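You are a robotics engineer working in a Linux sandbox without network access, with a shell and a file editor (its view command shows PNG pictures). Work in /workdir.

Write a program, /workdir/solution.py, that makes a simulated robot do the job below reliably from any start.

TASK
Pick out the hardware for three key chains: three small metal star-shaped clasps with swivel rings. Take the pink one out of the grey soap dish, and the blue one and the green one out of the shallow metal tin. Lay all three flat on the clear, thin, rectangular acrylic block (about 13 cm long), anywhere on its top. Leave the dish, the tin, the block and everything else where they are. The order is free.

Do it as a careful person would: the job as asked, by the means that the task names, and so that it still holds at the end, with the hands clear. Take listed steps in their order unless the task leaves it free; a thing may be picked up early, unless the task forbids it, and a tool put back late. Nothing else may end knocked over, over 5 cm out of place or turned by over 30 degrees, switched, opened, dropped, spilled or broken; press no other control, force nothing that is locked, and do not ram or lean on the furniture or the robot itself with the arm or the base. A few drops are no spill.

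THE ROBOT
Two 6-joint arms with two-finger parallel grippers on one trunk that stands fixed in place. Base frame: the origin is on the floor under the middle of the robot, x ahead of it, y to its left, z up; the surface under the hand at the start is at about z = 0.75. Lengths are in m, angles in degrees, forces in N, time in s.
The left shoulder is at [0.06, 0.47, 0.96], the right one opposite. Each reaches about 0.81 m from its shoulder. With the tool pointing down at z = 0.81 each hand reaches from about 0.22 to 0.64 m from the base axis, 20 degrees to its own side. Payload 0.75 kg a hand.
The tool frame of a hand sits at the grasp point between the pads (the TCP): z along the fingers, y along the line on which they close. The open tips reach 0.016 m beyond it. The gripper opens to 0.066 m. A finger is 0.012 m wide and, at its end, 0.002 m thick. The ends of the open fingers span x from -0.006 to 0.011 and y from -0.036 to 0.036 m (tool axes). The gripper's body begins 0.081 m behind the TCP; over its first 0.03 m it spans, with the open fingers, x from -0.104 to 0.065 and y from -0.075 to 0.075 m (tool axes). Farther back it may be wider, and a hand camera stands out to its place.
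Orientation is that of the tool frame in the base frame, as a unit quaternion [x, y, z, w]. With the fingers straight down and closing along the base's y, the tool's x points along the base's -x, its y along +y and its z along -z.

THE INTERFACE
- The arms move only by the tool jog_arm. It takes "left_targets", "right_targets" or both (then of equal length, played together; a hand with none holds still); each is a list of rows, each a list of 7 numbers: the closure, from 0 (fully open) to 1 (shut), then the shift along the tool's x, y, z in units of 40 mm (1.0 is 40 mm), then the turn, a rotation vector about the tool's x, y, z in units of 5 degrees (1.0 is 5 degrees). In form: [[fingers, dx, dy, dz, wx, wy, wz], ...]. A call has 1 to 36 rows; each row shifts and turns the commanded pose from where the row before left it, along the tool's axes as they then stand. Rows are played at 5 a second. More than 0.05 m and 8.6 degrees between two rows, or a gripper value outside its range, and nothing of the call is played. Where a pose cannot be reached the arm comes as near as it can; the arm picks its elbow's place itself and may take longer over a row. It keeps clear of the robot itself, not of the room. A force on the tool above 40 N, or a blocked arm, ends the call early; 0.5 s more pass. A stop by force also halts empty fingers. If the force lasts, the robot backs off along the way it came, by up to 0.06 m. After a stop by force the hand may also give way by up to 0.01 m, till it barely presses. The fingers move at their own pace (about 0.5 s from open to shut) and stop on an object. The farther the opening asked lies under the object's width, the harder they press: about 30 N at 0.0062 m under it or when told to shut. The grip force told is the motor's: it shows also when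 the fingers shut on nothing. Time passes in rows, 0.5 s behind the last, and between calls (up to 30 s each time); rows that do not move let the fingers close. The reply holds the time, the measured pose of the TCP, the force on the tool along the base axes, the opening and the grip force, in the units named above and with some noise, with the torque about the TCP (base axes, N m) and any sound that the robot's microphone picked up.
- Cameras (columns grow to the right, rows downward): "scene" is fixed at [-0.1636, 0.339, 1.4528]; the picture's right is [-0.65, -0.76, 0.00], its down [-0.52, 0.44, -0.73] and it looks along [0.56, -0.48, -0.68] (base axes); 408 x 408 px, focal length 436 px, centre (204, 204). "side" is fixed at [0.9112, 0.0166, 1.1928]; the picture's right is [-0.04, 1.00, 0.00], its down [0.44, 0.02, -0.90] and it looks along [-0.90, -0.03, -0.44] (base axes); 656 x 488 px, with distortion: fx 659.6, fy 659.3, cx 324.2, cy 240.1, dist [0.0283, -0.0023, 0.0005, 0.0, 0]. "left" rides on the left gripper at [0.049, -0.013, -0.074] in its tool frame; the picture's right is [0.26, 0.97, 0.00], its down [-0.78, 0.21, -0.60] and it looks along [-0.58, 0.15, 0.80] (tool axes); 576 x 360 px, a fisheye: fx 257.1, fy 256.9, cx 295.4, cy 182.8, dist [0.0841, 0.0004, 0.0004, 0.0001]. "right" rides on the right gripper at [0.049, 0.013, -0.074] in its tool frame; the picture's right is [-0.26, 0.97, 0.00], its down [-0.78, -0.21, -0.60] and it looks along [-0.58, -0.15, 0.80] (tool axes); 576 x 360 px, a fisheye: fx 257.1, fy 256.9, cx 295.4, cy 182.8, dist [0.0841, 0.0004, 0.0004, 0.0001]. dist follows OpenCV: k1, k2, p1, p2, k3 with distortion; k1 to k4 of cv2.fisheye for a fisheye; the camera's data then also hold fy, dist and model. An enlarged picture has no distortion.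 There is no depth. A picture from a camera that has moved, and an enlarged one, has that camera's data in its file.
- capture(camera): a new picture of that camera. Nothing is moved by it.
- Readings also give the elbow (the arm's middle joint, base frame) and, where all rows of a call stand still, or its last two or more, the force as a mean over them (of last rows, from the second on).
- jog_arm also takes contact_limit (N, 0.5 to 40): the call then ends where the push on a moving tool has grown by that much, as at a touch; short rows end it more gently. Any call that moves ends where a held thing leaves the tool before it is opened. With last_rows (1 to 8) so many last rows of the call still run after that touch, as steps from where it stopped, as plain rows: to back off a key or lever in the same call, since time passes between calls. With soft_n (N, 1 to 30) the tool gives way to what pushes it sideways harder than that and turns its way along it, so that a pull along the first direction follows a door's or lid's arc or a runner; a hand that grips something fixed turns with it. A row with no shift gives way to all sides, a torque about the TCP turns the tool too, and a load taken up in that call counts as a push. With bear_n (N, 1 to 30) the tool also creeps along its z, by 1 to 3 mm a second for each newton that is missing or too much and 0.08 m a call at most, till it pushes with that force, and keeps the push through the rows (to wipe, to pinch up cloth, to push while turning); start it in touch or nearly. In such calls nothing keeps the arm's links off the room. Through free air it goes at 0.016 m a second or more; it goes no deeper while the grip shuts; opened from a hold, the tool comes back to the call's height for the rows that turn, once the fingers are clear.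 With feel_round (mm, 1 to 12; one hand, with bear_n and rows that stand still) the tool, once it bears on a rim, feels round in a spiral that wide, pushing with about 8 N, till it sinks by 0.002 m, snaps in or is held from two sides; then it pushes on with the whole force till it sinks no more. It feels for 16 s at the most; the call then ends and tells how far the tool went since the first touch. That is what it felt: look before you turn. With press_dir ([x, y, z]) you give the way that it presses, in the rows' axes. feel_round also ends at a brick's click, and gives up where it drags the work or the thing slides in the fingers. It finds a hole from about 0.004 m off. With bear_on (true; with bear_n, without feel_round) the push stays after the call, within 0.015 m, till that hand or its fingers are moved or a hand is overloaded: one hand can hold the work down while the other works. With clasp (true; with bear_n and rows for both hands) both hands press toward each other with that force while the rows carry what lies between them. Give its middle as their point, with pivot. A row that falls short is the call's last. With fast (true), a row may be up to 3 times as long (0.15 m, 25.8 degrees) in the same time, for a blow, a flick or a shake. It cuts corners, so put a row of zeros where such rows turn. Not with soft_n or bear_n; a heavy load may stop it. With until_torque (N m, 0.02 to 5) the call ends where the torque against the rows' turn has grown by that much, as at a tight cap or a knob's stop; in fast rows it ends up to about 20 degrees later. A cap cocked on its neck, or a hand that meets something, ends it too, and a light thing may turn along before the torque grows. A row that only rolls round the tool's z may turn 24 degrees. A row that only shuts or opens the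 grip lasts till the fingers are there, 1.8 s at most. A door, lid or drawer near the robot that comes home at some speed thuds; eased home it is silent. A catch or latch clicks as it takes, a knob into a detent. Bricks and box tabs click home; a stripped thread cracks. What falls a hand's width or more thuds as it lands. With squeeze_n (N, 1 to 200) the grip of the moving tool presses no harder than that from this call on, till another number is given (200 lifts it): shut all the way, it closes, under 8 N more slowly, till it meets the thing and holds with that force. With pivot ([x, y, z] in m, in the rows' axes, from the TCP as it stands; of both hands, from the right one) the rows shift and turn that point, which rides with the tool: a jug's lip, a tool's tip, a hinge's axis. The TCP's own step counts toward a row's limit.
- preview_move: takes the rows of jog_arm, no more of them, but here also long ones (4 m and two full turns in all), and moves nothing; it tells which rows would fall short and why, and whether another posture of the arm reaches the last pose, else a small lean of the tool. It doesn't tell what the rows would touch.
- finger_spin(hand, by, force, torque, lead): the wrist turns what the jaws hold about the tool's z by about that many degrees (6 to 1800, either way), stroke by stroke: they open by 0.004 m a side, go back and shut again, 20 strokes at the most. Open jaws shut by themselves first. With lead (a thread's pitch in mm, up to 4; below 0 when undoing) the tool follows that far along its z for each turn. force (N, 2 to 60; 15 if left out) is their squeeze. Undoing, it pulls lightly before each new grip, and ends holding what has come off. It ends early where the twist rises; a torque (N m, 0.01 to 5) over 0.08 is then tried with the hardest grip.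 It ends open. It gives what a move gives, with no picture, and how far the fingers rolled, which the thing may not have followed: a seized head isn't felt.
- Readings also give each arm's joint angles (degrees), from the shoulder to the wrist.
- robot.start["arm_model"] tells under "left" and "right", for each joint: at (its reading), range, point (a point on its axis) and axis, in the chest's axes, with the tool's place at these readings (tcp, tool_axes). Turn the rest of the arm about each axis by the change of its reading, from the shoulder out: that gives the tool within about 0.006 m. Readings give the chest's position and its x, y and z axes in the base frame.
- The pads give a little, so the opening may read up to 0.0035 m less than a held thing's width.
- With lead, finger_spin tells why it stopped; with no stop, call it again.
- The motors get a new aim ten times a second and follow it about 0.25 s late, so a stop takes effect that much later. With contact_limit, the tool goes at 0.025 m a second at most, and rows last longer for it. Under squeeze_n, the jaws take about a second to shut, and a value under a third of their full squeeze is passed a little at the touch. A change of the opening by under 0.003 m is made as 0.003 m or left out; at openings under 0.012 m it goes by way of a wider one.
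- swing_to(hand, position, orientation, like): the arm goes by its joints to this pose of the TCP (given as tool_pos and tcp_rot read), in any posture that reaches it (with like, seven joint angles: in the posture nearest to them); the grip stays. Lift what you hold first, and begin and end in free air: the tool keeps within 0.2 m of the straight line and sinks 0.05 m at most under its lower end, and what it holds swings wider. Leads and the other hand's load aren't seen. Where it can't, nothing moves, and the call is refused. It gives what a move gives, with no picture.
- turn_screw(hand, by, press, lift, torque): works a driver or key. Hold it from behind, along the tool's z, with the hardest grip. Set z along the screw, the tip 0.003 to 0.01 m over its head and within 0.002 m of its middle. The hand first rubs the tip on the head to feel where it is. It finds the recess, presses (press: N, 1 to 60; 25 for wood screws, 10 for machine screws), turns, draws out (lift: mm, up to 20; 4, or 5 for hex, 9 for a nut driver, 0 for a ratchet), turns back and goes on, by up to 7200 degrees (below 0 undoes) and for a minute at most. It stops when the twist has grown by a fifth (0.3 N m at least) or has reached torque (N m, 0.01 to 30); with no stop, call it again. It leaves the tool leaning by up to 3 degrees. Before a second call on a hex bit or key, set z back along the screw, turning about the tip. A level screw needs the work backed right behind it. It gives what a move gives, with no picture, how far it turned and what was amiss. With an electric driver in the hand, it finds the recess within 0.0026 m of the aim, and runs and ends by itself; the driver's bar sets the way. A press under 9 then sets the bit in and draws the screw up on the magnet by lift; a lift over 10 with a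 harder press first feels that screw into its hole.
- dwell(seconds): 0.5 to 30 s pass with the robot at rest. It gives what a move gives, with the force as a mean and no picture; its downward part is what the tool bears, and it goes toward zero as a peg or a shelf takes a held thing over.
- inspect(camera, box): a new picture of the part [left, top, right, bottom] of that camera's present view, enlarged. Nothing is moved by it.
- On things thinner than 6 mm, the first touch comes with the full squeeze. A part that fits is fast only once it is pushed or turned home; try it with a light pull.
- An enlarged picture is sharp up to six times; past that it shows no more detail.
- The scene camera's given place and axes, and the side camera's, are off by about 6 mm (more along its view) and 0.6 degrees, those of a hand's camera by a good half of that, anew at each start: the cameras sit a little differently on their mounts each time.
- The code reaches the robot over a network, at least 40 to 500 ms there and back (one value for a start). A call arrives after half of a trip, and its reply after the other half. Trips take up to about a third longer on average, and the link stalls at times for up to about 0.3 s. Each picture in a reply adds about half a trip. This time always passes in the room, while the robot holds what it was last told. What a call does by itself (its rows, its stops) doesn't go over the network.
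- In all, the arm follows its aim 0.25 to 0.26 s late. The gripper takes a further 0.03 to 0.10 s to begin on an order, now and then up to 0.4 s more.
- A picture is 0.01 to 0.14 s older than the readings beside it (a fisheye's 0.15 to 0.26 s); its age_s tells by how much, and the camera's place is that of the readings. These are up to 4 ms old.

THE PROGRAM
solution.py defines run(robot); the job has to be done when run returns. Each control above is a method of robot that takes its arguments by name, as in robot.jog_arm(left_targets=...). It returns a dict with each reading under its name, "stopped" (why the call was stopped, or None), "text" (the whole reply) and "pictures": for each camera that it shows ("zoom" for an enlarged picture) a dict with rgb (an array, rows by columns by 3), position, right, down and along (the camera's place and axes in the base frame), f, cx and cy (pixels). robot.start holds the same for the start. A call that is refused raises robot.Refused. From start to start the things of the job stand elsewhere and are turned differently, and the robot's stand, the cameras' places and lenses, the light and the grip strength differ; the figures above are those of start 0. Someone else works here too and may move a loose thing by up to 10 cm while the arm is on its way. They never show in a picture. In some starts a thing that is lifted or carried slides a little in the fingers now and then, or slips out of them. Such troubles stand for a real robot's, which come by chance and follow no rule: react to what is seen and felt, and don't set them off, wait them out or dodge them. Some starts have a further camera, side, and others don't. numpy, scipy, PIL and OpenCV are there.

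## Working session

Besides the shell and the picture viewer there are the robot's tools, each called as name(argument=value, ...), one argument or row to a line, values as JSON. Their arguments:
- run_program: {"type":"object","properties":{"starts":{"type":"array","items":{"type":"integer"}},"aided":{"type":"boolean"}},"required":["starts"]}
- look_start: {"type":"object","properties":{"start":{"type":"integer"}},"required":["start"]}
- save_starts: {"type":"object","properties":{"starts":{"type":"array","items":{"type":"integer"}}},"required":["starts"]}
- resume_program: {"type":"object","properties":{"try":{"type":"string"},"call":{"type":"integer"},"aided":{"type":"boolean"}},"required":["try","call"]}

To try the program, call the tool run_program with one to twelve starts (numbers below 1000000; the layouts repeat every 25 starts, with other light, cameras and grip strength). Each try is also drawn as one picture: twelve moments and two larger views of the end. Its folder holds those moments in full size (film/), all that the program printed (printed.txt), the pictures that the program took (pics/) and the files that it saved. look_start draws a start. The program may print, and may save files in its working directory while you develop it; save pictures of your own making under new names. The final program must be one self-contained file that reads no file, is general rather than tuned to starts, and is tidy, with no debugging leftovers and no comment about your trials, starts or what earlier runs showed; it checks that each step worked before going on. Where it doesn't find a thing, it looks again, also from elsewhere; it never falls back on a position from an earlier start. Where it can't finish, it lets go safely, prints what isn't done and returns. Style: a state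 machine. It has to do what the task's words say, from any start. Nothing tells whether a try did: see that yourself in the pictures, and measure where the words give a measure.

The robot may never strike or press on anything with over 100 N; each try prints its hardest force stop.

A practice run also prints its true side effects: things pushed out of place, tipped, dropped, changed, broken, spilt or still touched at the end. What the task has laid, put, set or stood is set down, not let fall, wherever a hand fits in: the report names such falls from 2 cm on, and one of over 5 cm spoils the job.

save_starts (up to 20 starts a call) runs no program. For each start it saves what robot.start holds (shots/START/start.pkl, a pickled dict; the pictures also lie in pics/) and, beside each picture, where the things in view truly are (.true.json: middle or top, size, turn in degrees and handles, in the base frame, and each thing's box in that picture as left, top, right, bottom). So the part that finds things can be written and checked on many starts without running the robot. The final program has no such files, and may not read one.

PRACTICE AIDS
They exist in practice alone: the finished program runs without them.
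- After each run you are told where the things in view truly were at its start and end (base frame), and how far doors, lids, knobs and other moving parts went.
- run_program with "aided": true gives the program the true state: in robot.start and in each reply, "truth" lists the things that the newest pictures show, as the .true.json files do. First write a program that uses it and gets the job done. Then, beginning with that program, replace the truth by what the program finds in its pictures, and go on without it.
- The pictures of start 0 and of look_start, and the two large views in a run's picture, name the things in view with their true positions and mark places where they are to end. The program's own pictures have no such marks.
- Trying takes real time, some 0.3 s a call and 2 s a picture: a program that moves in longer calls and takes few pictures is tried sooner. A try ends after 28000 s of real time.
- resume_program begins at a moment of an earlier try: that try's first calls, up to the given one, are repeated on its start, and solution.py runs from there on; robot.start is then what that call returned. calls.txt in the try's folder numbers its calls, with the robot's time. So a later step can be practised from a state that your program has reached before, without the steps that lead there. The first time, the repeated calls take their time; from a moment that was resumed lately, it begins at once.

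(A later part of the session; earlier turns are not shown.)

```bash
cd /workdir; cat src/c_block.py src/d_arm.py
```

```text
# ---------------------------------------------------------------- the block

def cloth_plan(view, plane, half):
    """A plan in millimetre steps: brightness, redness, and where it shows bare cloth or clear acrylic."""
    pixels = view.plan_pixels(plane, half, MM)
    light = cv2.remap(np.log(blur(view.rgb, 0.8) + 10), pixels, None, cv2.INTER_LINEAR)
    bright, hue = light.mean(2), light[..., ::2] - light[..., 1:2]
    bare = view.shows(pixels)
    bare &= bright > np.percentile(bright[bare], 85) - 0.45
    bare &= cv2.erode(cv2.dilate(bare.astype(np.uint8), np.ones((7, 7))), np.ones((13, 13))) > 0    # off wide shadows
    bare &= np.linalg.norm(blur(hue, 0.7) - np.median(hue[bare], axis=0), axis=-1) < 0.055
    return np.stack([bright, hue[..., 0], cv2.erode(bare.astype(np.float32), np.ones((3, 3)))], -1)


def upright_edges(plan):
    """Two signs of an acrylic edge along a plan's columns, each up to 1: a step in redness, and a thin line."""
    bright, red, bare = np.moveaxis(plan, 2, 0).copy()
    inner = cv2.erode(bare, np.ones((1, 5)))

    def smooth(image, sigma):
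        weight, total = (cv2.GaussianBlur(part, (0, 0), sigma, sigmaY=4) for part in (bare, image * bare))
        return total / (weight + 1e-6)

    def against_noise(signal, floor):
        return inner * signal / np.hypot(signal, max(4 * np.median(np.abs(signal[inner > 0.5])), floor))

    step = against_noise(np.gradient(smooth(red, 1.2) - smooth(red, 3.5), axis=1), 3e-4)
    line = against_noise(smooth(bright, 0.7) - smooth(bright, 1.6), 1e-3) ** 2
    return step, cv2.GaussianBlur(line, (3, 1), 1) - 0.3 * inner


def side_supports(plan, camera, half, offsets):
    """The length of edge seen on the two sides that lie across a plan's x axis, for each place of the block.

    It is given twice: for a block that looks redder than the cloth, and for one that looks paler, as in glare.
    """
    length, middle = 2 * round(half[1] - 3) + 1, len(plan) // 2
    step, line = (cv2.blur(sign, (1, length))[offsets + middle] * length for sign in upright_edges(plan))
    supports = []
    for side in (-1, 1):
        top = offsets + side * half[0]
        foot = top + side * np.maximum(side * (camera[0] - top), 0) * BLOCK_HEIGHT / (camera[2] * MM + BLOCK_HEIGHT)
        top, foot = (np.round(edge).astype(int) + middle for edge in (top, foot))
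        supports.append([(line[:, top] + line[:, foot]) / 2 - redder * side * step[:, foot] for redder in (1, -1)])
    return np.array(supports)


def match_block(view, guess, reach, yaws, pull=0.0):
    """The best match for the block's top near a guess, and the length of edge (mm) seen on each of its sides.

    The pull, in mm of edge per mm squared, keeps it at the guess where the sides in view leave it free.
    """
    offsets = np.arange(-round(reach / MM), round(reach / MM) + 1)
    plan = cloth_plan(view, guess, reach + 0.075)
    best = (-np.inf,)
    for yaw in yaws:
        plane, middle = guess * lying([0, 0, 0], yaw), len(plan) // 2
        camera = plane.inv().apply(view.camera.pos) / MM
        square = cv2.warpAffine(plan, cv2.getRotationMatrix2D((middle, middle), yaw / DEG, 1), plan.shape[:2])
        ends = side_supports(square, camera, BLOCK_HALF / MM, offsets)
        flanks = side_supports(square.swapaxes(0, 1), camera[[1, 0, 2]], BLOCK_HALF[::-1] / MM, offsets).swapaxes(2, 3)
        score = 1.5 * ends.sum(0) + 0.8 * flanks.sum(0) + 0.4 * flanks.min(0)      # one long edge alone proves little
        score -= pull * (offsets ** 2 + offsets[:, None] ** 2)
        hue, row, column = np.unravel_index(score.argmax(), score.shape)
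        if score.max() > best[0]:
            best = (score.max(), plane * lying(flat(offsets[[column, row]]) * MM, 0),
                    np.r_[ends[:, hue, row, column], flanks[:, hue, row, column]])
    return best[1:]


def shows_flanks(sides):
    return sides[2:].min() > 25


def shows_whole_block(sides):
    """Whether both flanks and an end were seen; the other end may jut over the table's edge."""
    return shows_flanks(sides) and sides[:2].max() > 15 and sides.sum() > 140


# ---------------------------------------------------------------- arms

class Trouble(Exception):
    """A step did not work; the state machine backs off and tries again."""


class Arm:
    """One arm with its hand camera. Targets are poses of the fingers' ends in the room."""
    ENDS = Pose(Rotation.identity(), FINGER_END)
    WRIST_REACH = 0.578         # from the shoulder, with some bend left in the elbow
    HAND_LENGTH = 0.216         # from the wrist to the fingers' ends

    def __init__(self, robot, side):
        self.robot, self.side, start = robot, side, robot.start
        self.shoulder = np.add(start["chest position"], start["arm_model"][side]["point"][1])
        self.outward = np.sign(self.shoulder[1])
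        self.lens = start["pictures"][side]
        self.take_readings(start)
        self.aim = self.reading
        self.mount = self.reading.inv() * camera_pose(self.lens)
        self.finger_shift, self.finger_contrast = np.zeros(3), 0.0
        self.skew = Rotation.identity()     # turns the orientation as read into the true one
        self.skew_known = False
        self.opening = FULL_OPENING
        self.sinking_lag = 8 * MM           # how far the hand stays above its command when sinking freely

    def take_readings(self, reply):
        self.reading = Pose(Rotation.from_quat(reply[self.side + "_tcp_rot"]),
                            np.array(reply[self.side + "_tool_pos"], float))
        self.width = reply[self.side + "_width"]

    @property
    def tool(self):
        return Pose(self.skew * self.reading.rot, self.reading.pos)

    @property
    def ends(self):
        return self.tool * self.ENDS

    @property
    def camera(self):
        return self.tool * Pose(self.mount.rot, self.mount.pos - self.finger_shift)

    @property
    def lag(self):
        return self.reading.pos[2] - self.aim.pos[2]

    def wrist_angle(self, yaw, pos):
        return wrap(yaw - bearing(pos - self.shoulder))

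    def wrist_allows(self, yaw, pos):
        return abs(self.wrist_angle(yaw - self.skew.as_rotvec()[2], pos)) < (160 if self.skew_known else 150) * DEG

    def lean_needed(self, pos):
        """How far the hand must lean for the wrist to stay in reach of the shoulder."""
        back = self.shoulder - pos
        span = np.linalg.norm(back)
        cosine = (span ** 2 + self.HAND_LENGTH ** 2 - self.WRIST_REACH ** 2) / (2 * span * self.HAND_LENGTH)
        return max(np.arccos(back[2] / span) - np.arccos(np.clip(cosine, -1, 1)), 0.0)

    def hinge(self, pos):
        return heading(bearing(pos - self.shoulder) - np.pi / 2)

    def target(self, pos, yaw):
        """Fingers down at a place, leaning outward only as far as the reach asks."""
        return Pose(tool_rotation(yaw, self.lean_needed(pos) * self.hinge(pos)), np.array(pos, float))

    def drive(self, goal, hold=0, **options):
        """Take the commanded TCP pose to a goal, turning the way that the wrist allows."""
        begin, height = self.aim, self.reading.pos[2]
        yaw, lean = tool_yaw(begin.rot), tool_lean(begin.rot)
        shift, tip = goal.pos - begin.pos, tool_lean(goal.rot) - lean
        spin = (self.wrist_angle(tool_yaw(goal.rot), goal.pos) - self.wrist_angle(yaw, begin.pos)
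                + wrap(bearing(goal.pos - self.shoulder) - bearing(begin.pos - self.shoulder)))
        count = int(max(np.linalg.norm(shift) / 0.025, (abs(spin) + np.linalg.norm(tip)) / (8 * DEG))) + 1
        poses = [Pose(tool_rotation(yaw + share * spin, lean + share * tip), begin.pos + share * shift)
                 for share in np.linspace(0, 1, count + 1)]
        poses += [goal] * hold
        steps = [a.inv() * b for a, b in zip(poses, poses[1:])]
        rows = [np.r_[1 - self.opening / FULL_OPENING, step.pos / 0.04, step.rot.as_rotvec() / (5 * DEG)].tolist()
                for step in steps]
        for first in range(0, len(rows), 36):
            reply = self.robot.jog_arm(**{self.side + "_targets": rows[first:first + 36]}, **options)
            self.take_readings(reply)
            if reply["stopped"] or "out of reach" in reply["text"] or "would meet" in reply["text"]:
                self.aim = self.reading
                raise Trouble(f"the {self.side} arm was stopped: {reply['stopped'] or 'it cannot get there'}")
        self.aim = goal
        if height - self.reading.pos[2] > 0.06:
            self.sinking_lag = max(self.lag, 8 * MM)

    def move(self, target, hold=0):
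        """Command a pose; the soft arm comes to rest within about a centimetre of it."""
        tool = target * self.ENDS.inv()
        self.drive(Pose(self.skew.inv() * tool.rot, tool.pos), hold)

    def nudge(self, target, hold=0):
        """Add what is missing between the present pose and a target to the command."""
        tool = target * self.ENDS.inv()
        turn = self.skew.inv() * tool.rot * self.reading.rot.inv()
        self.drive(Pose(turn * self.aim.rot, self.aim.pos + tool.pos - self.reading.pos), hold)

    def settle(self, target, tolerance):
        """Work through the joints' friction until the hand is at a target; the height may be a little off."""
        for _ in range(8):
            miss = self.ends.pos - target.pos
            level = abs(miss[2]) < 3.5 * MM
            if (level and np.linalg.norm(miss[:2]) < tolerance
                    and (self.ends.rot * target.rot.inv()).magnitude() < 0.8 * DEG):
                break
            if self.lag > self.sinking_lag + 5 * MM:
                raise Trouble("the fingers have met something")
            self.nudge(Pose(target.rot, target.pos + level * miss[2] * UP))
        self.drive(self.aim, hold=1)

    def swing(self, rise):
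        """Raise the command by the shoulder joint alone, which does not drag the fingers along a surface."""
        turn = Rotation.from_rotvec(rise / np.linalg.norm((self.aim.pos - self.shoulder)[:2]) * self.hinge(self.aim.pos))
        self.drive(Pose(turn, self.shoulder - turn.apply(self.shoulder)) * self.aim)

    def touch_down(self, target, beyond):
        """Sink to a target, and so far beyond it at most. Tells whether the hand came to rest on something."""
        free_lag, stalled = -np.inf, False
        for _ in range(30):
            height = self.ends.pos[2]
            if height < target.pos[2] - beyond:
                break
            step = np.clip((height - target.pos[2]) / 2, 1.5 * MM, 1.5 * MM if stalled else 5 * MM)
            if stalled:
                self.swing(-step)
            else:
                self.nudge(Pose(target.rot, np.r_[target.pos[:2], height - step]))
            if height - self.ends.pos[2] > 0.55 * step:
                free_lag, stalled = max(self.lag, free_lag), False
            elif self.lag > self.sinking_lag + 4 * MM or (stalled and self.lag > free_lag + 2 * MM):
                return True
            else:
                stalled = free_lag > -np.inf
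        return False

    def lift_off(self):
        self.swing(max(self.lag, 0) + 0.017)

    def grip(self, opening):
        """Move the fingers and wait until they rest. A stop only means that the clasp has settled in them."""
        self.opening = opening
        for _ in range(5):
            before = self.width
            try:
                self.drive(self.aim, hold=4, squeeze_n=SQUEEZE)
            except Trouble:
                continue
            if abs(self.width - before) < 0.3 * MM:
                break

    def enlarge(self, box):
        picture = self.robot.inspect(camera=self.side, box=[int(edge) for edge in box])["pictures"]["zoom"]
        self.reading = camera_pose(picture) * self.mount.inv()
        return picture

    def look(self, point, reach):
        """An enlarged view of the level square that reaches so far about a point."""
        wide = View(self.lens, self.camera)
        pixels = wide.plan_pixels(lying(point, tool_yaw(self.tool.rot)), reach, reach / 4).reshape(-1, 2)
        low, high = np.maximum(pixels.min(0), [60, 0]), np.minimum(pixels.max(0), wide.size - [60, 0])
        if np.any(high - low < 20):
            raise Trouble("the place to look at is out of view")
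        view = View(self.enlarge([*low, *high]), self.camera)
        for side in (-1, 1):
            view.hide(self.tool.apply(finger_outline(self.width, side, 0.04)))
        return view

    def calibrate_fingers(self):
        """Find where the camera truly sits relative to the open fingers."""
        wide = View(self.lens, self.mount)
        pixels = wide.project(finger_edges(self.width)[0])
        picture = self.enlarge([*(pixels.min(0) - 30), *(pixels.max(0) + 30)])
        shift, contrast = fit_fingers(View(picture, self.mount), self.width)
        if contrast > self.finger_contrast:
            self.finger_shift, self.finger_contrast = shift, contrast

    def calibrate_skew(self, sightings):
        """Find the error of the orientation readings from sightings of one still point.

        Each sighting holds the tool's reading and the point in the camera's frame. The arm's
        small shifts are read well, so only the right skew makes them all agree. Gives the
        point's place in the room, or None where they cannot be made to agree.
        """
        camera = Pose(self.mount.rot, self.mount.pos - self.finger_shift)
        before = self.skew

        def places(x):
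            skew = Rotation.from_rotvec(x[:3]) * before
            return np.array([(Pose(skew * tool.rot, tool.pos) * camera).apply(x[3] * point) for tool, point in sightings])

        def misfit(x):
            spread = places(x) - places(x).mean(0)
            return np.r_[spread.ravel() / (0.7 * MM), x[:3] / (6 * DEG), (x[3] - 1) / 0.01]

        fit = least_squares(misfit, [0, 0, 0, 1], x_scale=0.01)
        if np.abs(fit.fun[:-4]).max() > 5:
            return None
        self.skew, self.skew_known = Rotation.from_rotvec(fit.x[:3]) * before, True
        return places(fit.x)[-1]
```

```bash
cd /workdir; cat src/e_job.py
```

```text
# ---------------------------------------------------------------- planning

def body_overhang(yaw):
    """How far the gripper's body stands out from the fingers on the side away from the robot."""
    return max(0.104 * np.cos(yaw), 0.075 * abs(np.sin(yaw)) + 0.02 * abs(np.cos(yaw)), -0.065 * np.cos(yaw))


def grip_yaws(arm, grip):
    """The hand's turns that close along a grip's axis, the one with the least overhang first."""
    yaws = [wrap(grip.yaw + quarter) for quarter in (np.pi / 2, -np.pi / 2)]
    return sorted((yaw for yaw in yaws if arm.wrist_allows(yaw, grip.pos)), key=np.cos)


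def edge_margin(points):
    """How far points, given in the block's frame, keep inside its top."""
    return (BLOCK_HALF - np.abs(points[..., :2])).min((-1, -2))


def clearance(points, laid):
    """How far points, given in the block's frame, keep off the laid clasps; below zero within one."""
    middle, step = 250, 0.5 * MM
    taken = np.zeros((2 * middle + 1,) * 2, np.uint8)
    for colour, pose in laid.items():
        cv2.fillConvexPoly(taken, np.round(pose.apply(SHAPES[colour].hull)[:, :2] / step + middle).astype(np.int32), 1)
    distance = cv2.distanceTransform(1 - taken, cv2.DIST_L2, 5) - cv2.distanceTransform(taken, cv2.DIST_L2, 5)
    return sample(distance, points[..., :2] / step + middle).min(-1) * step


def plan_place(arm, shape, held, block, laid):
    """Where on the block to lay a held clasp: the fingers' place in the block's frame, and their turn.

    The small clasp goes across the middle, which leaves a side for each large one. The fingers stay
    off the end toward the robot, which may jut over the table's edge and would tip, and the gripper's
    body is kept from the far side, where tall things stand.
    """
    half_gap = arm.width / 2 + RELEASE_GAP + 3 * MM
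    fingers = flat([(x, y) for x in (-FINGER_HALF_WIDTH, 0, FINGER_HALF_WIDTH) for y in (-half_gap, half_gap)])
    spots = flat(np.mgrid[-56:56.1:1.5, -15:15.1:1.5].reshape(2, -1).T * MM)
    places = block.apply(spots)
    ahead = places[:, 0] - block.pos[0]
    wrist = arm.wrist_angle(tool_yaw(arm.tool.rot), arm.tool.pos)
    best_score, best = -np.inf, None
    for turn in np.arange(0, 360, 6) * DEG:
        hand, yaw = turned(turn) * FINGERS_DOWN, block.yaw + turn
        wires = spots[:, None] + hand.apply(held.apply(shape.wire[::8]))
        tips = spots[:, None] + hand.apply(fingers)
        margins = [edge_margin(wires) + 3 * MM, clearance(wires, laid), clearance(tips, laid) + 2 * MM, ahead + 37 * MM]
        off_middle = np.abs(wires[..., 0] - 3 * MM * np.cos(block.yaw))
        if shape is SMALL:
            margins.append(19 * MM - off_middle.max(1))
        elif "blue" not in laid:
            margins.append(off_middle.min(1) - 12 * MM)
        margin = np.min(margins, axis=0)
        scores = (margin - 0.85 * np.maximum(margin - 8 * MM, 0)
                  - 0.25 * np.maximum(ahead + body_overhang(yaw) - 0.09, 0)
                  - 0.02 * np.linalg.norm(places - arm.shoulder, axis=1))
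        index = scores.argmax()
        score = scores[index] - 0.0003 * abs(arm.wrist_angle(yaw, places[index]) - wrist)
        if score > best_score and arm.wrist_allows(yaw, places[index]):
            best_score, best = score, (spots[index], turn)
    return best


def lies_well(colour, pose, laid):
    """Whether a clasp, given in the block's frame, is flat, well inside its top and on none of the others."""
    wire = pose.apply(SHAPES[colour].wire)
    crossed = any(SHAPES[name].covers(other.inv().apply(wire)).sum() > 6 for name, other in laid.items())
    return edge_margin(pose.pos[None]) > 7 * MM and edge_margin(wire) > -4 * MM and not crossed and not pose.leans


# ---------------------------------------------------------------- the job

class Job:
    """The state machine: each state does one step, checks it and returns the next state."""

    def __init__(self, robot):
        self.robot = robot
        self.left, self.right = Arm(robot, "left"), Arm(robot, "right")
        self.arm = self.left        # the arm at work; the other one is parked
        self.colour = ORDER[0]      # the clasp being worked on
        self.tries = dict.fromkeys(ORDER, 0)
        self.clasps = {}            # colour: where it was last seen
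        self.laid = {}              # colour: its pose in the block's frame, for those seen to lie well
        self.block = None           # pose of the middle of the block's top
        self.block_missed = False   # it did not show under the clasp that was last carried there
        self.attempts = []          # each grip that was begun, and where the clasp then lay
        self.grasp = None           # the grip chosen
        self.repeats = 0            # how often it was tried at this place before
        self.held = None            # pose of the held clasp relative to the fingers' ends
        self.origin = None          # pose of the fingers' ends where they took it
        self.place = None           # and where they are to lay it

    def run(self):
        last_resorts = {self.back_off: self.put_back, self.put_back: self.finish, self.finish: self.report}
        state = self.set_up
        while state:
            try:
                state = state()
            except (Trouble, self.robot.Refused) as trouble:
                print(f"{state.__name__}, {self.colour} clasp: {trouble}")
                state = last_resorts.get(state, self.back_off)

    @property
    def shape(self):
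        return SHAPES[self.colour]

    # ---- moves

    def rise(self):
        ends = self.arm.ends
        if ends.pos[2] < TRAVEL_Z - 0.03:
            self.arm.move(self.arm.target(np.r_[ends.pos[:2], TRAVEL_Z], tool_yaw(ends.rot)))

    def park(self, arm):
        arm.opening = FULL_OPENING
        arm.move(arm.target(np.array([0.3, 0.38 * arm.outward, TRAVEL_Z]), 0), hold=2)

    def use_arm_for(self, pos):
        arm = min((self.left, self.right), key=lambda arm: np.linalg.norm(pos - arm.shoulder))
        if arm is not self.arm:
            self.rise()
            self.park(self.arm)
            self.arm = arm

    def convey(self, spot, yaw):
        """Bring the held clasp over a spot, keeping it low; the first steps are short, as the arm bobs then."""
        arm, begin = self.arm, self.arm.ends.pos
        goal = np.r_[spot[:2], max(self.origin.pos[2], TABLE_Z + 3 * MM) + CARRY_HEIGHT]
        if begin[2] < goal[2] - 4 * MM:
            arm.settle(Pose(arm.ends.rot, np.r_[begin[:2], goal[2]]), 8 * MM)
        wrists = arm.wrist_angle(tool_yaw(arm.tool.rot), begin), arm.wrist_angle(yaw, goal)
        for share in np.linspace(0, 1, int(np.linalg.norm(goal - begin) / 0.028) + 2)[1:] ** 1.6:
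            pos = np.r_[(begin + share * (goal - begin))[:2], goal[2]]
            arm.nudge(arm.target(pos, bearing(pos - arm.shoulder) + np.interp(share, [0, 1], wrists)))
            self.check_hold()

    def let_go(self):
        """Open the fingers a little and draw them up; what they held is noted as lying there."""
        arm = self.arm
        self.clasps[self.colour], self.held = arm.ends * self.held, None
        arm.grip(arm.width + 2 * RELEASE_GAP)
        ends = arm.ends
        if ends.pos[2] < TABLE_Z + 0.022:
            arm.lift_off()
            arm.nudge(Pose(ends.rot, ends.pos + 0.03 * UP))

    def holds(self):
        return self.held is not None and self.arm.width > LEAST_HOLD

    def check_hold(self):
        if not self.holds():
            raise Trouble("the clasp is not in the fingers")

    # ---- looks

    def survey(self, spot, reach, yaw):
        """Look down on a spot from a height that clears everything on the table."""
        self.rise()
        self.arm.opening = FULL_OPENING
        pos = np.r_[(spot - 0.02 * heading(yaw))[:2], TRAVEL_Z]
        outward = pos - self.arm.shoulder
        pos -= np.clip(np.linalg.norm(outward) - 0.52, 0, 0.06) * heading(bearing(outward))
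        self.arm.move(self.arm.target(pos, yaw), hold=2)
        return self.arm.look(spot, reach)

    def see_clasp(self, reach):
        """Renew the clasp's pose from a close look."""
        last = self.clasps[self.colour]
        pose, likeness = find_clasp(self.arm.look(last.pos, reach + Shape.HALF), self.colour, last.pos, reach, last)
        if likeness < GOOD_LIKENESS:
            raise Trouble("the clasp is not where it was")
        self.clasps[self.colour] = pose.moved_to(pose.pos)
        return self.clasps[self.colour]

    def see_held(self, view):
        """Renew the clasp's pose in the fingers, where it may have turned or slid."""
        expected = self.arm.ends * self.held
        pose, likeness = find_clasp(view, self.colour, expected.pos, 0.012, expected)
        debug('  held', self.arm.width, round(likeness, 2), mm((self.arm.ends.inv() * pose * self.grasp.pose).pos), np.round((self.arm.ends.inv() * pose).rot.apply(UP)[:2] / DEG), round(wrap(2*(self.arm.ends.inv() * pose * self.grasp.pose).yaw+np.pi)/2/DEG))
        if likeness > GOOD_LIKENESS:
            self.held = self.arm.ends.inv() * pose

    def see_block_closely(self, view):
        """Renew the block's pose from its edges beside the fingers and the clasps on it. Tells whether it shows."""
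        block, sides = match_block(view, self.block, 0.02, np.arange(-8, 9) * DEG, pull=0.3)
        shifts = []
        for colour, pose in self.laid.items():
            seen, likeness = find_clasp(view, colour, (block * pose).pos, 0.015, block * pose)
            if likeness > 0.8:
                shifts.append((seen.pos - (block * pose).pos) * [1, 1, 0])
        debug('  hover', np.round(sides), mm(block.pos - self.block.pos)[:2], round(wrap(block.yaw - self.block.yaw) / DEG), [mm(s[:2]).tolist() for s in shifts])
        if sides.sum() < 90:
            return False
        self.block = Pose(block.rot, block.pos + np.mean(shifts or [np.zeros(3)], axis=0))
        return True

    def see_block(self, spot, yaw):
        """Look for the block about a spot, and then from right over it. Tells whether it was found."""
        for _ in range(3):
            if self.arm.lean_needed(spot) > 42 * DEG:
                return False
            view = self.survey(spot, 0.17, yaw)
            block, sides = match_block(view, lying(spot, 0), 0.12, np.arange(-90, 90, 3) * DEG)
            debug('  wide', mm(block.pos), round(block.yaw / DEG), np.round(sides))
            offset, spot = np.linalg.norm(block.pos - spot), block.pos
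            if offset < 0.04 or not shows_flanks(sides):
                break
        if not shows_whole_block(sides):
            return False
        view = self.arm.look(spot, 0.085)
        block, sides = match_block(view, block, 0.01, np.arange(-4, 5) * DEG)
        if not shows_whole_block(sides):
            return False
        self.block = block
        self.see_laid(view)
        return True

    def see_laid(self, view):
        """Find which clasps lie well on the block; the one handled last would be on top of the others."""
        self.laid, height = {}, self.block.pos[2] + WIRE_RADIUS
        for colour in sorted(ORDER, key=lambda colour: colour == self.colour):
            pose, likeness = find_clasp(view, colour, np.r_[self.block.pos[:2], height], 0.075)
            if likeness > GOOD_LIKENESS:
                self.clasps[colour] = onto_plane(view, pose, height)
                pose = self.block.inv() * self.clasps[colour]
                debug('  laid', colour, round(likeness, 2), mm(pose.pos[:2]), 'edge', mm(edge_margin(pose.apply(SHAPES[colour].wire))), 'clear', mm(min(clearance(pose.apply(SHAPES[colour].wire), self.laid), .1)))
                if lies_well(colour, pose, self.laid):
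                    self.laid[colour] = pose

    def survey_block(self):
        """Find the block, and the clasps on it: first where it was last seen, then along the table."""
        lookouts = sorted(LOOKOUTS, key=lambda lookout: abs(lookout[0][1]))
        for spot, yaw in ([(self.block.pos, 0.0)] if self.block else []) + lookouts:
            if self.see_block(np.r_[spot[:2], TABLE_Z + BLOCK_HEIGHT], yaw):
                return
        raise Trouble("the block was not found")

    def pick_grip(self, view):
        """Choose the grip with the most room for the fingers, shunning those that were tried at this place."""
        clasp, grips = self.clasps[self.colour], self.shape.grips
        tried = [grip for grip, pos in self.attempts if np.linalg.norm((pos - clasp.pos)[:2]) < 0.015]
        costs = [crowding(view, self.shape, clasp, grip) + grip.risk + grip.slope(clasp) / 0.015
                 + 0.5 * tried.count(grip) for grip in grips]
        self.grasp = grips[np.argmin(costs)]
        self.repeats = tried.count(self.grasp)
        debug('pick', self.colour, mm(clasp.pos[:2]), round(clasp.yaw / DEG), 'down' * int(clasp.face_down), np.round(costs, 2), '->', grips.index(self.grasp))

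    def sight(self):
        """Come down over the clasp through several views, which give its place and the arm's skew."""
        arm, clasp = self.arm, self.clasps[self.colour]
        yaws = grip_yaws(arm, self.grasp.on(clasp))
        yaw = yaws[self.repeats % len(yaws)]
        self.rise()
        arm.opening = self.grasp.width + 2 * GRIP_GAP
        arm.move(arm.target(np.r_[clasp.pos[:2], TRAVEL_Z], yaw))
        sightings = []
        for sideways, height in ((0, 0.11), (0.035, 0.075), (-0.035, 0.075), (0, 0.055), (0, 0.03)):
            arm.move(arm.target(clasp.pos + sideways * heading(yaw + np.pi / 2) + height * UP, yaw), hold=2)
            try:
                clasp = self.see_clasp(0.025 if sightings else 0.055)
                sightings.append((arm.reading, arm.camera.inv().apply(clasp.pos)))
            except Trouble:
                if not sideways:        # from the side, a wall may hide it
                    raise
        from_tool = arm.tool.inv() * clasp
        place = arm.calibrate_skew(sightings)
        if place is not None:
            self.clasps[self.colour] = (arm.tool * from_tool).moved_to(place)
        elif not arm.skew_known:
            raise Trouble("the clasp did not keep still")

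    def grip_target(self, height):
        """The hand's pose above the clasp, by the half turn nearer to the present one."""
        grip, yaw = self.grasp.on(self.clasps[self.colour]), tool_yaw(self.arm.tool.rot)
        return self.arm.target(grip.pos + height * UP, yaw + wrap(2 * (grip.yaw + np.pi / 2 - yaw)) / 2)

    # ---- states

    def set_up(self):
        """Part the arms and calibrate each camera on its fingers, against a bright background."""
        for arm in (self.left, self.right):
            self.park(arm)
        for arm in (self.left, self.right):
            for yaw in np.array([0, 20, -20, 40, -40, 60]) * DEG * arm.outward:
                arm.move(arm.target(arm.ends.pos, yaw), hold=2)
                arm.calibrate_fingers()
                if arm.finger_contrast > 0.6:
                    break
            debug('fingers', arm.side, mm(arm.finger_shift), round(float(arm.finger_contrast), 2), round(yaw / DEG))
        return self.choose

    def choose(self):
        waiting = [colour for colour in ORDER if colour not in self.laid and self.tries[colour] < MAX_TRIES]
        if not waiting:
            return self.finish
        self.colour = min(waiting, key=lambda colour: self.tries[colour] // 3)     # a hard one waits for the others
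        self.tries[self.colour] += 1
        return self.search

    def search(self):
        """Find the clasp: first where it was last seen, then along the table."""
        last = self.clasps.get(self.colour)
        for spot, yaw in ([(last.pos, 0.0)] if last else []) + LOOKOUTS:
            spot = np.r_[spot[:2], TABLE_Z + 8 * MM]
            self.use_arm_for(spot)
            view = self.survey(spot, 0.15, yaw)
            pose, likeness = find_clasp(view, self.colour, spot, 0.125)
            if likeness < .85 and likeness > .5: debug('  search', self.colour, spot, round(likeness, 2), mm(pose.pos))
            if likeness > GOOD_LIKENESS:
                pose = onto_plane(view, pose, spot[2])
                still_leans = last and last.leans and np.linalg.norm(last.pos - pose.pos) < 0.012
                self.clasps[self.colour] = last if still_leans else pose      # a lean shows best from near by
                self.pick_grip(view)
                self.use_arm_for(pose.pos)
                if not self.arm.skew_known:
                    self.sight()
                return self.find_block
        self.tries[self.colour] += 2
        raise Trouble("the clasp was not found")

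    def find_block(self):
        self.survey_block()
        return self.choose if self.colour in self.laid else self.seat

    def seat(self):
        """Set the fingers down on both sides of the star.

        Where they find no floor, as between the dish's ribs, they are brought to rest
        level with the clasp, so that they cannot close on what it lies on.
        """
        arm, beyond = self.arm, 1.5 * MM
        self.attempts.append((self.grasp, self.clasps[self.colour].pos))
        self.sight()
        for tolerance in np.array([1.5, 2, 2.5, 3, 3]) * MM:
            arm.settle(self.grip_target(0.013), 1.5 * MM)
            self.see_clasp(0.012)
            grounded = arm.touch_down(self.grip_target(-WIRE_RADIUS), beyond)
            across, along, depth = arm.ends.inv().apply(self.grasp.on(self.see_clasp(0.012)).pos)
            debug('grip', self.colour, 'skew', dg(arm.skew), 'yaw', round(tool_yaw(arm.tool.rot) / DEG), 'miss', mm([across, along, depth]), grounded)
            if depth > 2 * MM:
                raise Trouble("something keeps the fingers from coming down")
            if not grounded and depth < -1.8 * MM:
                beyond = -MM
            elif abs(across) < tolerance and abs(along) < GRIP_GAP:
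                return self.grip
            arm.lift_off()
        raise Trouble("the fingers did not come down beside the star")

    def grip(self):
        arm = self.arm
        self.held, self.origin = arm.ends.inv() * self.clasps[self.colour], arm.ends
        arm.grip(0)
        if not 0.62 * self.grasp.width < arm.width < self.grasp.width + 2 * MM:
            debug('  width', arm.width)
            self.let_go()
            raise Trouble("the fingers did not close on the clasp alone")
        return self.lift

    def lift(self):
        arm = self.arm
        arm.lift_off()
        self.check_hold()
        self.see_held(arm.look(arm.ends.pos, 0.045))
        return self.carry

    def carry(self):
        """Carry the clasp to a free place over the block, and correct that place by a look from there.

        If the block does not show there, the clasp is put back while the block is looked for anew.
        """
        arm = self.arm
        spot, turn = plan_place(arm, self.shape, self.held, self.block, self.laid)
        self.place = arm.target(self.block.apply(spot), self.block.yaw + turn)
        self.convey(self.place.pos, self.block.yaw + turn)
        for _ in range(3):
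            arm.settle(Pose(self.place.rot, self.place.pos + 0.02 * UP), 3 * MM)
            self.check_hold()
            view = arm.look((self.block.pos + arm.ends.pos) / 2, 0.075)
            self.block_missed = not self.see_block_closely(view) and not self.block_missed
            if self.block_missed:
                return self.put_back
            before = self.held
            self.see_held(view)
            spot = spot + (turned(turn) * FINGERS_DOWN).apply(before.pos - self.held.pos) * [1, 1, 0]
            shift = np.linalg.norm(self.block.apply(spot) - self.place.pos)
            self.place = arm.target(self.block.apply(spot), self.block.yaw + turn)
            debug('  place', mm((Pose(turned(turn) * FINGERS_DOWN, spot) * self.held).pos[:2]), 'yaw', round(wrap(self.block.yaw + turn) / DEG), 'lean', round(arm.lean_needed(self.place.pos) / DEG), 'shift', mm(shift))
            if shift < 5 * MM:
                break
        return self.lay

    def lay(self):
        """Set the clasp down, let go and leave it."""
        if not self.arm.touch_down(self.place, 0.012):
            raise Trouble("there was nothing to lay the clasp on")
        self.check_hold()
        self.let_go()
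        return self.check

    def check(self):
        self.survey_block()
        return self.choose

    def back_off(self):
        """After trouble, get clear of the table and go on with what is left to do."""
        if self.held and not self.holds():
            self.let_go()
        elif self.arm.ends.pos[2] < TABLE_Z + 0.03:
            self.arm.lift_off()
        if not self.held:
            return self.choose
        self.tries[self.colour] += 1
        return self.carry if self.tries[self.colour] < MAX_TRIES else self.put_back

    def put_back(self):
        """Set a clasp that cannot be laid on the block down where it was taken."""
        if self.held:
            self.convey(self.origin.pos, tool_yaw(self.origin.rot))
            self.arm.touch_down(self.origin, 0.012)
            self.let_go()
        return self.choose

    def finish(self):
        if self.held:
            self.arm.touch_down(Pose(self.arm.ends.rot, np.r_[self.arm.ends.pos[:2], TABLE_Z]), 0.012)
            self.let_go()
        self.rise()
        self.park(self.arm)
        return self.report

    def report(self):
        missing = [colour for colour in ORDER if colour not in self.laid]
        print("Not on the block: " + ", ".join(missing) if missing else "All three clasps lie on the block.")


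def run(robot):
    Job(robot).run()
```

run_program(
  starts=[130,105,82],
  aided=true,
)

```text
start 130: the program ran to its end; ended at 500 s after 346 calls; force stops 0; side effects: clasp green tipped; picture: runs/023_start130/film.png
truly, at the start (base frame, m): star key clasp middle [0.288, -0.169, 0.761], turned -95.0 degrees; acrylic block top [0.238, -0.034, 0.759], turned 92.0 degrees; star key clasp middle [0.321, 0.196, 0.756], turned -90.0 degrees; star key clasp middle [0.32, 0.246, 0.756], turned -90.0 degrees; thick paintbrush middle [0.431, 0.017, 0.845], turned 124.0 degrees; clay cat charm middle [0.36, -0.09, 0.757], turned -90.0 degrees; medium paintbrush middle [0.437, 0.033, 0.832], turned 127.0 degrees; yellow swivel ring middle [0.355, -0.067, 0.752], turned to -0.0 degrees (shut -100.0, open 100.0); paper cup middle [0.502, 0.218, 0.806], turned -90.0 degrees; case snap tab middle [0.47, -0.002, 0.817], turned to -0.0 degrees (shut 0.0, open 25.0); thin paintbrush middle [0.435, 0.044, 0.826], turned 154.0 degrees; soap dish middle [0.29, -0.17, 0.762], turned 0.0 degrees; pink swivel ring middle [0.298, -0.192, 0.761], turned to 2.8 degrees (shut 0.0, open 360.0); bear key charm middle [0.346, -0.017, 0.754], turned -90.0 degrees; green clasp gate middle [0.313, 0.237, 0.756], turned to -0.0 degrees (shut 0.0, open 28.0); green swivel ring middle [0.333, 0.223, 0.756], turned to 0.0 degrees (shut 0.0, open 360.0)
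truly, at the end (base frame, m): star key clasp middle [0.257, -0.045, 0.761], turned 32.0 degrees; acrylic block top [0.248, -0.002, 0.759], turned 114.0 degrees; star key clasp middle [0.248, -0.011, 0.761], turned -133.0 degrees; star key clasp middle [0.236, 0.032, 0.761], turned -42.0 degrees; unpainted bear middle [0.271, 0.46, 0.754], turned -75.0 degrees; unpainted heart middle [0.334, 0.5, 0.754], turned -80.0 degrees; unpainted bear middle [0.251, 0.53, 0.754], turned -110.0 degrees; small baking tin middle [0.328, 0.21, 0.757], turned -90.0 degrees; unpainted heart middle [0.349, 0.566, 0.754], turned -125.0 degrees; soap dish middle [0.289, -0.168, 0.762], turned 0.0 degrees; ink pad lid middle [0.518, -0.34, 0.763], turned to -0.0 degrees (shut 0.0, open 170.0); silicone clay shaper middle [0.46, 0.505, 0.753], turned 7.0 degrees; varnish brush middle [0.49, 0.46, 0.754], turned -10.0 degrees; ink pad middle [0.52, -0.34, 0.755], turned -82.0 degrees; paper cup middle [0.502, 0.218, 0.806], turned -90.0 degrees; kraft backing card middle [0.5, -0.49, 0.75], turned -85.0 degrees
truly, parts that move: yellow swivel ring turns from -100 (shut) to 100 (open) degrees: -0 at the start, -0 to -0 on the way, -0 at the end; case snap tab turns from 0 (shut) to 25 (open) degrees: -0 at the start, -0 to -0 on the way, -0 at the end; pink swivel ring turns from 0 (shut) to 360 (open) degrees: 2.8 at the start, 2.8 to 2.8 on the way, 2.8 at the end; green clasp gate turns from 0 (shut) to 28 (open) degrees: -0 at the start, -0 to 28 on the way, -0 at the end; green swivel ring turns from 0 (shut) to 360 (open) degrees: 0 at the start, -2 to 0 on the way, -0.8 at the end; case lid turns from 0 (shut) to 136 (open) degrees: 136.2 at the start, 136.2 to 136.2 on the way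, 136.2 at the end; blue swivel ring turns from 0 (shut) to 360 (open) degrees: -0 at the start, -0 to -0 on the way, 0 at the end; blue clasp gate turns from 0 (shut) to 28 (open) degrees: -0 at the start, -0 to 3 on the way, -0 at the end
set_up, blue clasp: the right arm was stopped: stopped in row 4 (right hand): the held thing left the tool; the commanded pose is now the measured one
carry, green clasp: the left arm was stopped: stopped in row 1 (left hand): the held thing left the tool; the commanded pose is now the measured one
grip, green clasp: the fingers did not close on the clasp alone
All three clasps lie on the block.

start 105: the program ran to its end; ended at 444 s after 374 calls; force stops 0; side effects: acrylic block was pushed out of place; picture: runs/023_start105/film.png
truly, at the start (base frame, m): star key clasp middle [0.288, -0.169, 0.761], turned -95.0 degrees; acrylic block top [0.238, -0.034, 0.759], turned 92.0 degrees; star key clasp middle [0.321, 0.196, 0.756], turned -90.0 degrees; star key clasp middle [0.32, 0.246, 0.756], turned -90.0 degrees; thick paintbrush middle [0.431, 0.017, 0.845], turned 124.0 degrees; acrylic block middle [0.238, -0.034, 0.754], turned 92.0 degrees; medium paintbrush middle [0.437, 0.033, 0.832], turned 127.0 degrees; bear key charm middle [0.346, -0.017, 0.754], turned -90.0 degrees; thin paintbrush middle [0.435, 0.044, 0.826], turned 154.0 degrees; paper rinse cup middle [0.419, 0.042, 0.806], turned -90.0 degrees; clay cat charm middle [0.36, -0.09, 0.757], turned -90.0 degrees; yellow clasp gate middle [0.368, -0.09, 0.752], turned to -0.0 degrees (shut 0.0, open 28.0); clay star bead middle [0.362, 0.037, 0.754], turned -90.0 degrees; case snap tab middle [0.47, -0.002, 0.817], turned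 to -0.0 degrees (shut 0.0, open 25.0); soap dish middle [0.29, -0.17, 0.762], turned 0.0 degrees; paper cup middle [0.502, 0.218, 0.806], turned -90.0 degrees
truly, at the end (base frame, m): star key clasp middle [0.214, 0.006, 0.761], turned -158.0 degrees; acrylic block top [0.242, 0.007, 0.759], turned -167.0 degrees; star key clasp middle [0.242, 0.005, 0.761], turned -55.0 degrees; star key clasp middle [0.281, 0.023, 0.761], turned -149.0 degrees; unpainted bear middle [0.271, 0.46, 0.754], turned -75.0 degrees; unpainted heart middle [0.334, 0.5, 0.754], turned -80.0 degrees; unpainted bear middle [0.251, 0.53, 0.754], turned -110.0 degrees; small baking tin middle [0.326, 0.216, 0.757], turned -90.0 degrees; unpainted heart middle [0.349, 0.566, 0.754], turned -125.0 degrees; soap dish middle [0.289, -0.168, 0.762], turned 0.0 degrees; ink pad lid middle [0.518, -0.34, 0.763], turned to -0.0 degrees (shut 0.0, open 170.0); silicone clay shaper middle [0.46, 0.505, 0.753], turned 7.0 degrees; varnish brush middle [0.49, 0.46, 0.754], turned -10.0 degrees; ink pad middle [0.52, -0.34, 0.755], turned -82.0 degrees; paper cup middle [0.502, 0.218, 0.806], turned -90.0 degrees; kraft backing card middle [0.5, -0.49, 0.75], turned -85.0 degrees
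truly, parts that move: yellow clasp gate turns from 0 (shut) to 28 (open) degrees: -0 at the start, -0 to -0 on the way, -0 at the end; case snap tab turns from 0 (shut) to 25 (open) degrees: -0 at the start, -0 to -0 on the way, -0 at the end; green clasp gate turns from 0 (shut) to 28 (open) degrees: -0 at the start, -0 to -0 on the way, -0 at the end; green swivel ring turns from 0 (shut) to 360 (open) degrees: 0 at the start, -6.2 to 0 on the way, -5.9 at the end; blue swivel ring turns from 0 (shut) to 360 (open) degrees: -0 at the start, -0 to -0 on the way, -0 at the end; blue clasp gate turns from 0 (shut) to 28 (open) degrees: -0 at the start, -0 to 3.1 on the way, -0 at the end; pink swivel ring turns from 0 (shut) to 360 (open) degrees: 2.8 at the start, 2.8 to 3.1 on the way, 3.1 at the end; chain link turns from -100 (shut) to 100 (open) degrees: -0.1 at the start, -0.1 to -0.1 on the way, -0.1 at the end
lay, pink clasp: the right arm was stopped: it cannot get there
lay, pink clasp: the right arm was stopped: it cannot get there
All three clasps lie on the block.

start 82: the program ran to its end; ended at 420 s after 301 calls; force stops 0; side effects: acrylic block was pushed out of place; acrylic block was dropped, not set down; picture: runs/023_start82/film.png
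truly, at the start (base frame, m): star key clasp middle [0.288, -0.169, 0.761], turned -95.0 degrees; acrylic block top [0.257, -0.009, 0.759], turned -72.0 degrees; star key clasp middle [0.321, 0.196, 0.756], turned -90.0 degrees; star key clasp middle [0.32, 0.246, 0.756], turned -90.0 degrees; thick paintbrush middle [0.431, 0.017, 0.845], turned 124.0 degrees; medium paintbrush middle [0.437, 0.032, 0.832], turned 127.0 degrees; thin paintbrush middle [0.435, 0.043, 0.826], turned 154.0 degrees; case snap tab middle [0.47, -0.002, 0.817], turned to -0.0 degrees (shut 0.0, open 25.0); clay cat charm middle [0.36, -0.09, 0.757], turned -90.0 degrees; yellow swivel ring middle [0.355, -0.067, 0.752], turned to -0.0 degrees (shut -100.0, open 100.0); paper rinse cup middle [0.419, 0.041, 0.806], turned -90.0 degrees; bear key charm middle [0.346, -0.017, 0.754], turned -90.0 degrees; case lid middle [0.483, -0.026, 0.786], turned to 136.2 degrees (shut 0.0, open 136.0); glue tube middle [0.425, -0.016, 0.756], turned -90.0 degrees; soap dish middle [0.29, -0.17, 0.762], turned 0.0 degrees; pink clasp gate middle [0.28, -0.176, 0.762], turned to -0.0 degrees (shut 0.0, open 28.0)
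truly, at the end (base frame, m): star key clasp middle [0.306, 0.071, 0.761], turned -125.0 degrees; acrylic block top [0.275, 0.062, 0.759], turned 4.0 degrees; star key clasp middle [0.277, 0.059, 0.761], turned -77.0 degrees; star key clasp middle [0.249, 0.061, 0.761], turned -166.0 degrees; unpainted bear middle [0.271, 0.46, 0.754], turned -75.0 degrees; unpainted heart middle [0.334, 0.5, 0.754], turned -80.0 degrees; unpainted bear middle [0.251, 0.53, 0.754], turned -110.0 degrees; small baking tin middle [0.326, 0.215, 0.757], turned -90.0 degrees; unpainted heart middle [0.349, 0.566, 0.754], turned -125.0 degrees; silicone clay shaper middle [0.46, 0.505, 0.753], turned 7.0 degrees; varnish brush middle [0.49, 0.46, 0.754], turned -10.0 degrees; soap dish middle [0.29, -0.168, 0.762], turned 0.0 degrees; ink pad lid middle [0.518, -0.34, 0.763], turned to -0.0 degrees (shut 0.0, open 170.0); paper cup middle [0.502, 0.218, 0.806], turned -90.0 degrees; ink pad middle [0.52, -0.34, 0.755], turned -82.0 degrees; kraft backing card middle [0.5, -0.49, 0.75], turned -85.0 degrees
truly, parts that move: case snap tab turns from 0 (shut) to 25 (open) degrees: -0 at the start, -0 to -0 on the way, -0 at the end; yellow swivel ring turns from -100 (shut) to 100 (open) degrees: -0 at the start, -0 to -0 on the way, -0 at the end; case lid turns from 0 (shut) to 136 (open) degrees: 136.2 at the start, 136.2 to 136.2 on the way, 136.2 at the end; pink clasp gate turns from 0 (shut) to 28 (open) degrees: -0 at the start, -0 to -0 on the way, -0 at the end; green clasp gate turns from 0 (shut) to 28 (open) degrees: -0 at the start, -0 to -0 on the way, -0 at the end; green swivel ring turns from 0 (shut) to 360 (open) degrees: 0 at the start, 0 to 0 on the way, 0 at the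 end; blue swivel ring turns from 0 (shut) to 360 (open) degrees: -0 at the start, -0 to 0.1 on the way, 0.1 at the end; pink swivel ring turns from 0 (shut) to 360 (open) degrees: 2.8 at the start, -0.2 to 2.9 on the way, -0.1 at the end
set_up, blue clasp: the right arm was stopped: it cannot get there
search, blue clasp: the clasp is not where it was
carry, pink clasp: the right arm was stopped: stopped in row 1 (right hand): the held thing left the tool; the commanded pose is now the measured one
All three clasps lie on the block.
```

```bash
cd /workdir; cat runs/023_start130/debug.txt 2>/dev/null | head -80 || ls runs/023_start130; ls runs/023_start130; echo; cat runs/023_start105/debug.txt | tail -40
```

```text
[4] fingers left [ 4.2 -4.  -5.1] 0.63 0
[6] fingers right [-2.4 -0.6 -5.6] 0.6 0
[9]   wide [239.4 -48.3 759. ] -87 [ 36.  36. 125. 151.]
[11]   wide [239.3 -46.3 759. ] -87 [ 47.  23. 138. 152.]
[12] goal [ 0.252  0.065 -5.   ]
[14]   hover [ 49.  47. 168. 141.] [1.7 5.1] 0 []
[32] block width 0.048
[34] set_up, blue clasp: the right arm was stopped: stopped in row 4 (right hand): the held thing left the tool; the commanded pose is now the measured one
[38] pick blue [316.2 209.8] 65  [0.35 0.55 0.78] -> 0
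[52]   wide [260.9   2.7 759. ] -66 [ 32.  44. 144. 135.]
[54]   wide [260.5   3.6 759. ] -66 [ 27.  46. 124. 107.]
[77] grip blue skew [-2.  -1.1 -6.6] yaw -107 miss [ 1.3  0.4 -0.7] True
[81]   held 0.0192 0.96 [ 1.6  0.1 -1. ] [2. 2.] 8
[93]   hover [ 63.  16.   3. 133.] [-2.1 -5.2] -1 []
[93]   held 0.0192 0.96 [ 1.3  0.  -0.5] [3. 3.] 8
[93]   place [ 0.8 -4.4] yaw -145 lean 0 shift 5.4
[96]   hover [ 54.  30.   7. 131.] [-4.3  2.5] 0 []
[96]   held 0.0192 0.95 [ 1.3  0.1 -0.6] [2. 2.] 8
[96]   place [ 0.8 -4.4] yaw -145 lean 0 shift 5.0
[99]   hover [ 50.  35.   1. 108.] [0. 0.] 1 []
[99]   held 0.0192 0.95 [ 1.3  0.1 -0.5] [3. 2.] 8
[99]   place [ 0.8 -4.4] yaw -144 lean 0 shift 0.1
[116]   wide [259.1   4.2 759. ] -66 [ 28.  43. 128. 112.]
[117]   laid blue 0.97 [ 5.8 -5.9] edge 7.3 clear 100.0
[119] pick green [325.  250.3] -61  [0.33 0.45 0.56 0.72] -> 0
[121]   wide [257.3   3.4 759. ] -66 [ 34.  45. 138. 131.]
[122]   laid blue 0.97 [ 6.  -4.2] edge 7.2 clear 100.0
[147] grip green skew [-2.1 -1.  -6.7] yaw -115 miss [ 0.   1.6 -1.8] True
[151]   held 0.025 0.87 [ 1.8 -0.3 -2.2] [2. 1.] 6
[155] carry, green clasp: the left arm was stopped: stopped in row 1 (left hand): the held thing left the tool; the commanded pose is now the measured one
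[160] pick green [330.2 222.7] -167 down [0.36 0.55 0.52 0.77] -> 0
[162]   wide [256.4   3.  759. ] -66 [ 37.  44. 137. 141.]
[163]   laid blue 0.97 [ 6.1 -5.8] edge 7.4 clear 100.0
[186] grip green skew [-2.  -1.2 -6.5] yaw -113 miss [-0.1 -0.6 -2.5] False
[200] grip green skew [-2.  -1.2 -6.5] yaw -113 miss [ 1.3 -1.4 -0.4] False
[202]   width 0.0068
[206] grip, green clasp: the fingers did not close on the clasp alone
[209] pick green [339.3 231. ] -112 down [0.77 0.42 0.46 0.69] -> 1
[211]   wide [257.7   2.5 759. ] -66 [ 30.  49. 136. 135.]
[212]   laid blue 0.97 [ 6.2 -4.1] edge 7.1 clear 100.0
[238] grip green skew [-1.7 -0.7 -5.3] yaw -165 miss [-1.5 -0.7 -0.4] True
[242]   held 0.0236 0.84 [-3.4  0.6 -0.7] [-2. -0.] 5
[254]   hover [ 12.  26.  -4. 159.] [-2.3 -2.1] 1 []
[254]   held 0.0226 0.83 [-8.3  1.5  1.2] [-3. -1.] -2
[254]   place [-39.7   4. ] yaw -150 lean 0 shift 0.9
[270]   wide [257.    6.6 759. ] -66 [ 38.  44. 143. 112.]
[271]   laid blue 0.97 [ 7.1 -5.8] edge 7.4 clear 100.0
[271]   laid green 0.98 [-35.5   2.8] edge 9.5 clear 3.9
[276] pick pink [ 287.8 -179.3] -64  [0.55 0.67 0.81 1.45] -> 0
[290]   wide [250.   -9.7 759. ] -66 [ 50.  50. 160. 123.]
[291]   laid blue 0.97 [ 6.6 -4.4] edge 7.4 clear 100.0
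[291]   laid green 0.98 [-35.4   5.1] edge 7.4 clear 3.6
[313] grip pink skew [ 1.   0.  -0.9] yaw 61 miss [-0.7 -0.3 -0.7] True
[317]   held 0.0252 0.95 [-0.8 -0.  -0.8] [3. 2.] 3
[327]   hover [ 47.  19.   0. 152.] [0.9 0.4] -2 [[-1.6, 3.0], [-3.6, 3.9]]
[327]   held 0.0252 0.92 [-0.8 -0.  -0.6] [2. 2.] 4
[327]   place [43.7 -5.9] yaw -169 lean 0 shift 4.6
[344]   wide [249.9 -11.7 759. ] -66 [ 48.  49. 133. 112.]
[345]   laid blue 0.97 [ 5.  -4.3] edge 7.3 clear 100.0
[345]   laid green 0.98 [-37.1   4.5] edge 7.9 clear 3.6
[345]   laid pink 0.97 [41.1 -7.2] edge 3.7 clear 6.5
[346] All three clasps lie on the block.
calls.txt
debug.txt
film
film.png
log.pkl
pics
printed.txt
solution.py

[158]   held 0.0182 0.86 [ 9.3 -0.6 -1.7] [ 1. -2.] 25
[172]   hover [ 0. 58. 49. 43.] [-5.1 -4.4] 3 [[-0.1, 2.8]]
[172]   held 0.0182 0.91 [ 9.4 -0.4 -1.7] [1. 0.] 26
[172]   place [42.2  5.9] yaw -148 lean 0 shift 6.0
[176]   hover [ 0. 27. 75. 46.] [1.9 0.5] 0 [[-2.2, -0.4]]
[176]   held 0.0182 0.91 [ 9.4 -0.5 -1.7] [1. 0.] 26
[176]   place [42.2  5.9] yaw -148 lean 0 shift 0.3
[192]   wide [252.4  20.4 759. ] 15 [  0.  63.  96. 105.]
[193]   laid blue 0.98 [-1.4 -5.5] edge 7.8 clear 100.0
[193]   laid green 0.97 [41.3  5.1] edge 5.0 clear 9.7
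[198] pick pink [ 287.  -178.2] -64  [0.55 0.69 0.83 1.46] -> 0
[212]   wide [2.442e+02 6.000e-01 7.590e+02] 15 [ 0. 59. 53. 90.]
[213]   laid blue 0.98 [ 0.3 -1.5] edge 4.6 clear 100.0
[213]   laid green 0.97 [42.4  7.4] edge 3.6 clear 8.6
[234] grip pink skew [ 1.  -0.7 -0.9] yaw 61 miss [-0.5  0.4 -0.6] True
[238]   held 0.0253 0.95 [ 0.1 -0.1 -0.4] [4. 3.] 1
[250]   hover [ 0.  0. 22. 52.] [-0.7  2.9] -2 []
[280] pick pink [ 289.8 -175.1] -66  [0.97 0.8  0.78 1.35] -> 2
[282]   wide [244.1   1.6 759. ] 12 [ 0. 55. 54. 84.]
[283]   laid blue 0.98 [ 0.4 -4.6] edge 7.6 clear 100.0
[283]   laid green 0.97 [41.6  7.3] edge 3.7 clear 8.8
[305] grip pink skew [ 1.1 -0.7 -0.4] yaw 96 miss [ 0.2  1.  -3. ] False
[319] grip pink skew [ 1.1 -0.7 -0.4] yaw 96 miss [-0.  -0.1 -0.7] False
[323]   held 0.0255 0.95 [ 0.1 -0.6 -1.9] [ 2. -1.] -3
[335]   hover [ 0. 31. 21. 62.] [-0.7 -1.2] 3 [[1.4, 0.5]]
[335]   held 0.0255 0.95 [ 0.1 -0.6 -1.8] [2. 1.] -3
[335]   place [-27.1   4.6] yaw 38 lean 0 shift 2.3
[339] lay, pink clasp: the right arm was stopped: it cannot get there
[350]   hover [ 0. 38. 13. 54.] [-1.7 -1.5] 0 [[0.3, 3.1], [2.2, 1.8]]
[350]   held 0.0255 0.94 [ 0.2 -0.5 -1.8] [2. 1.] -3
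[350]   place [-28.5   3. ] yaw 32 lean 0 shift 1.0
[353] lay, pink clasp: the right arm was stopped: it cannot get there
[364]   hover [ 0. 40.  6. 48.] [-0.7 -1.2] 0 [[-0.6, 1.9], [2.3, 0.8]]
[364]   held 0.0255 0.93 [-0.1 -0.6 -1.4] [3. 0.] -3
[364]   place [-28.5   3.1] yaw 32 lean 0 shift 0.2
[372]   wide [244.1  -1.1 759. ] 15 [ 0. 60. 70. 64.]
[373]   laid blue 0.98 [ 1.9 -4.5] edge 7.6 clear 100.0
[373]   laid green 0.97 [43.8  4.9] edge 4.8 clear 8.6
[373]   laid pink 0.97 [-24.7   4.8] edge 6.5 clear 6.7
[374] All three clasps lie on the block.
```

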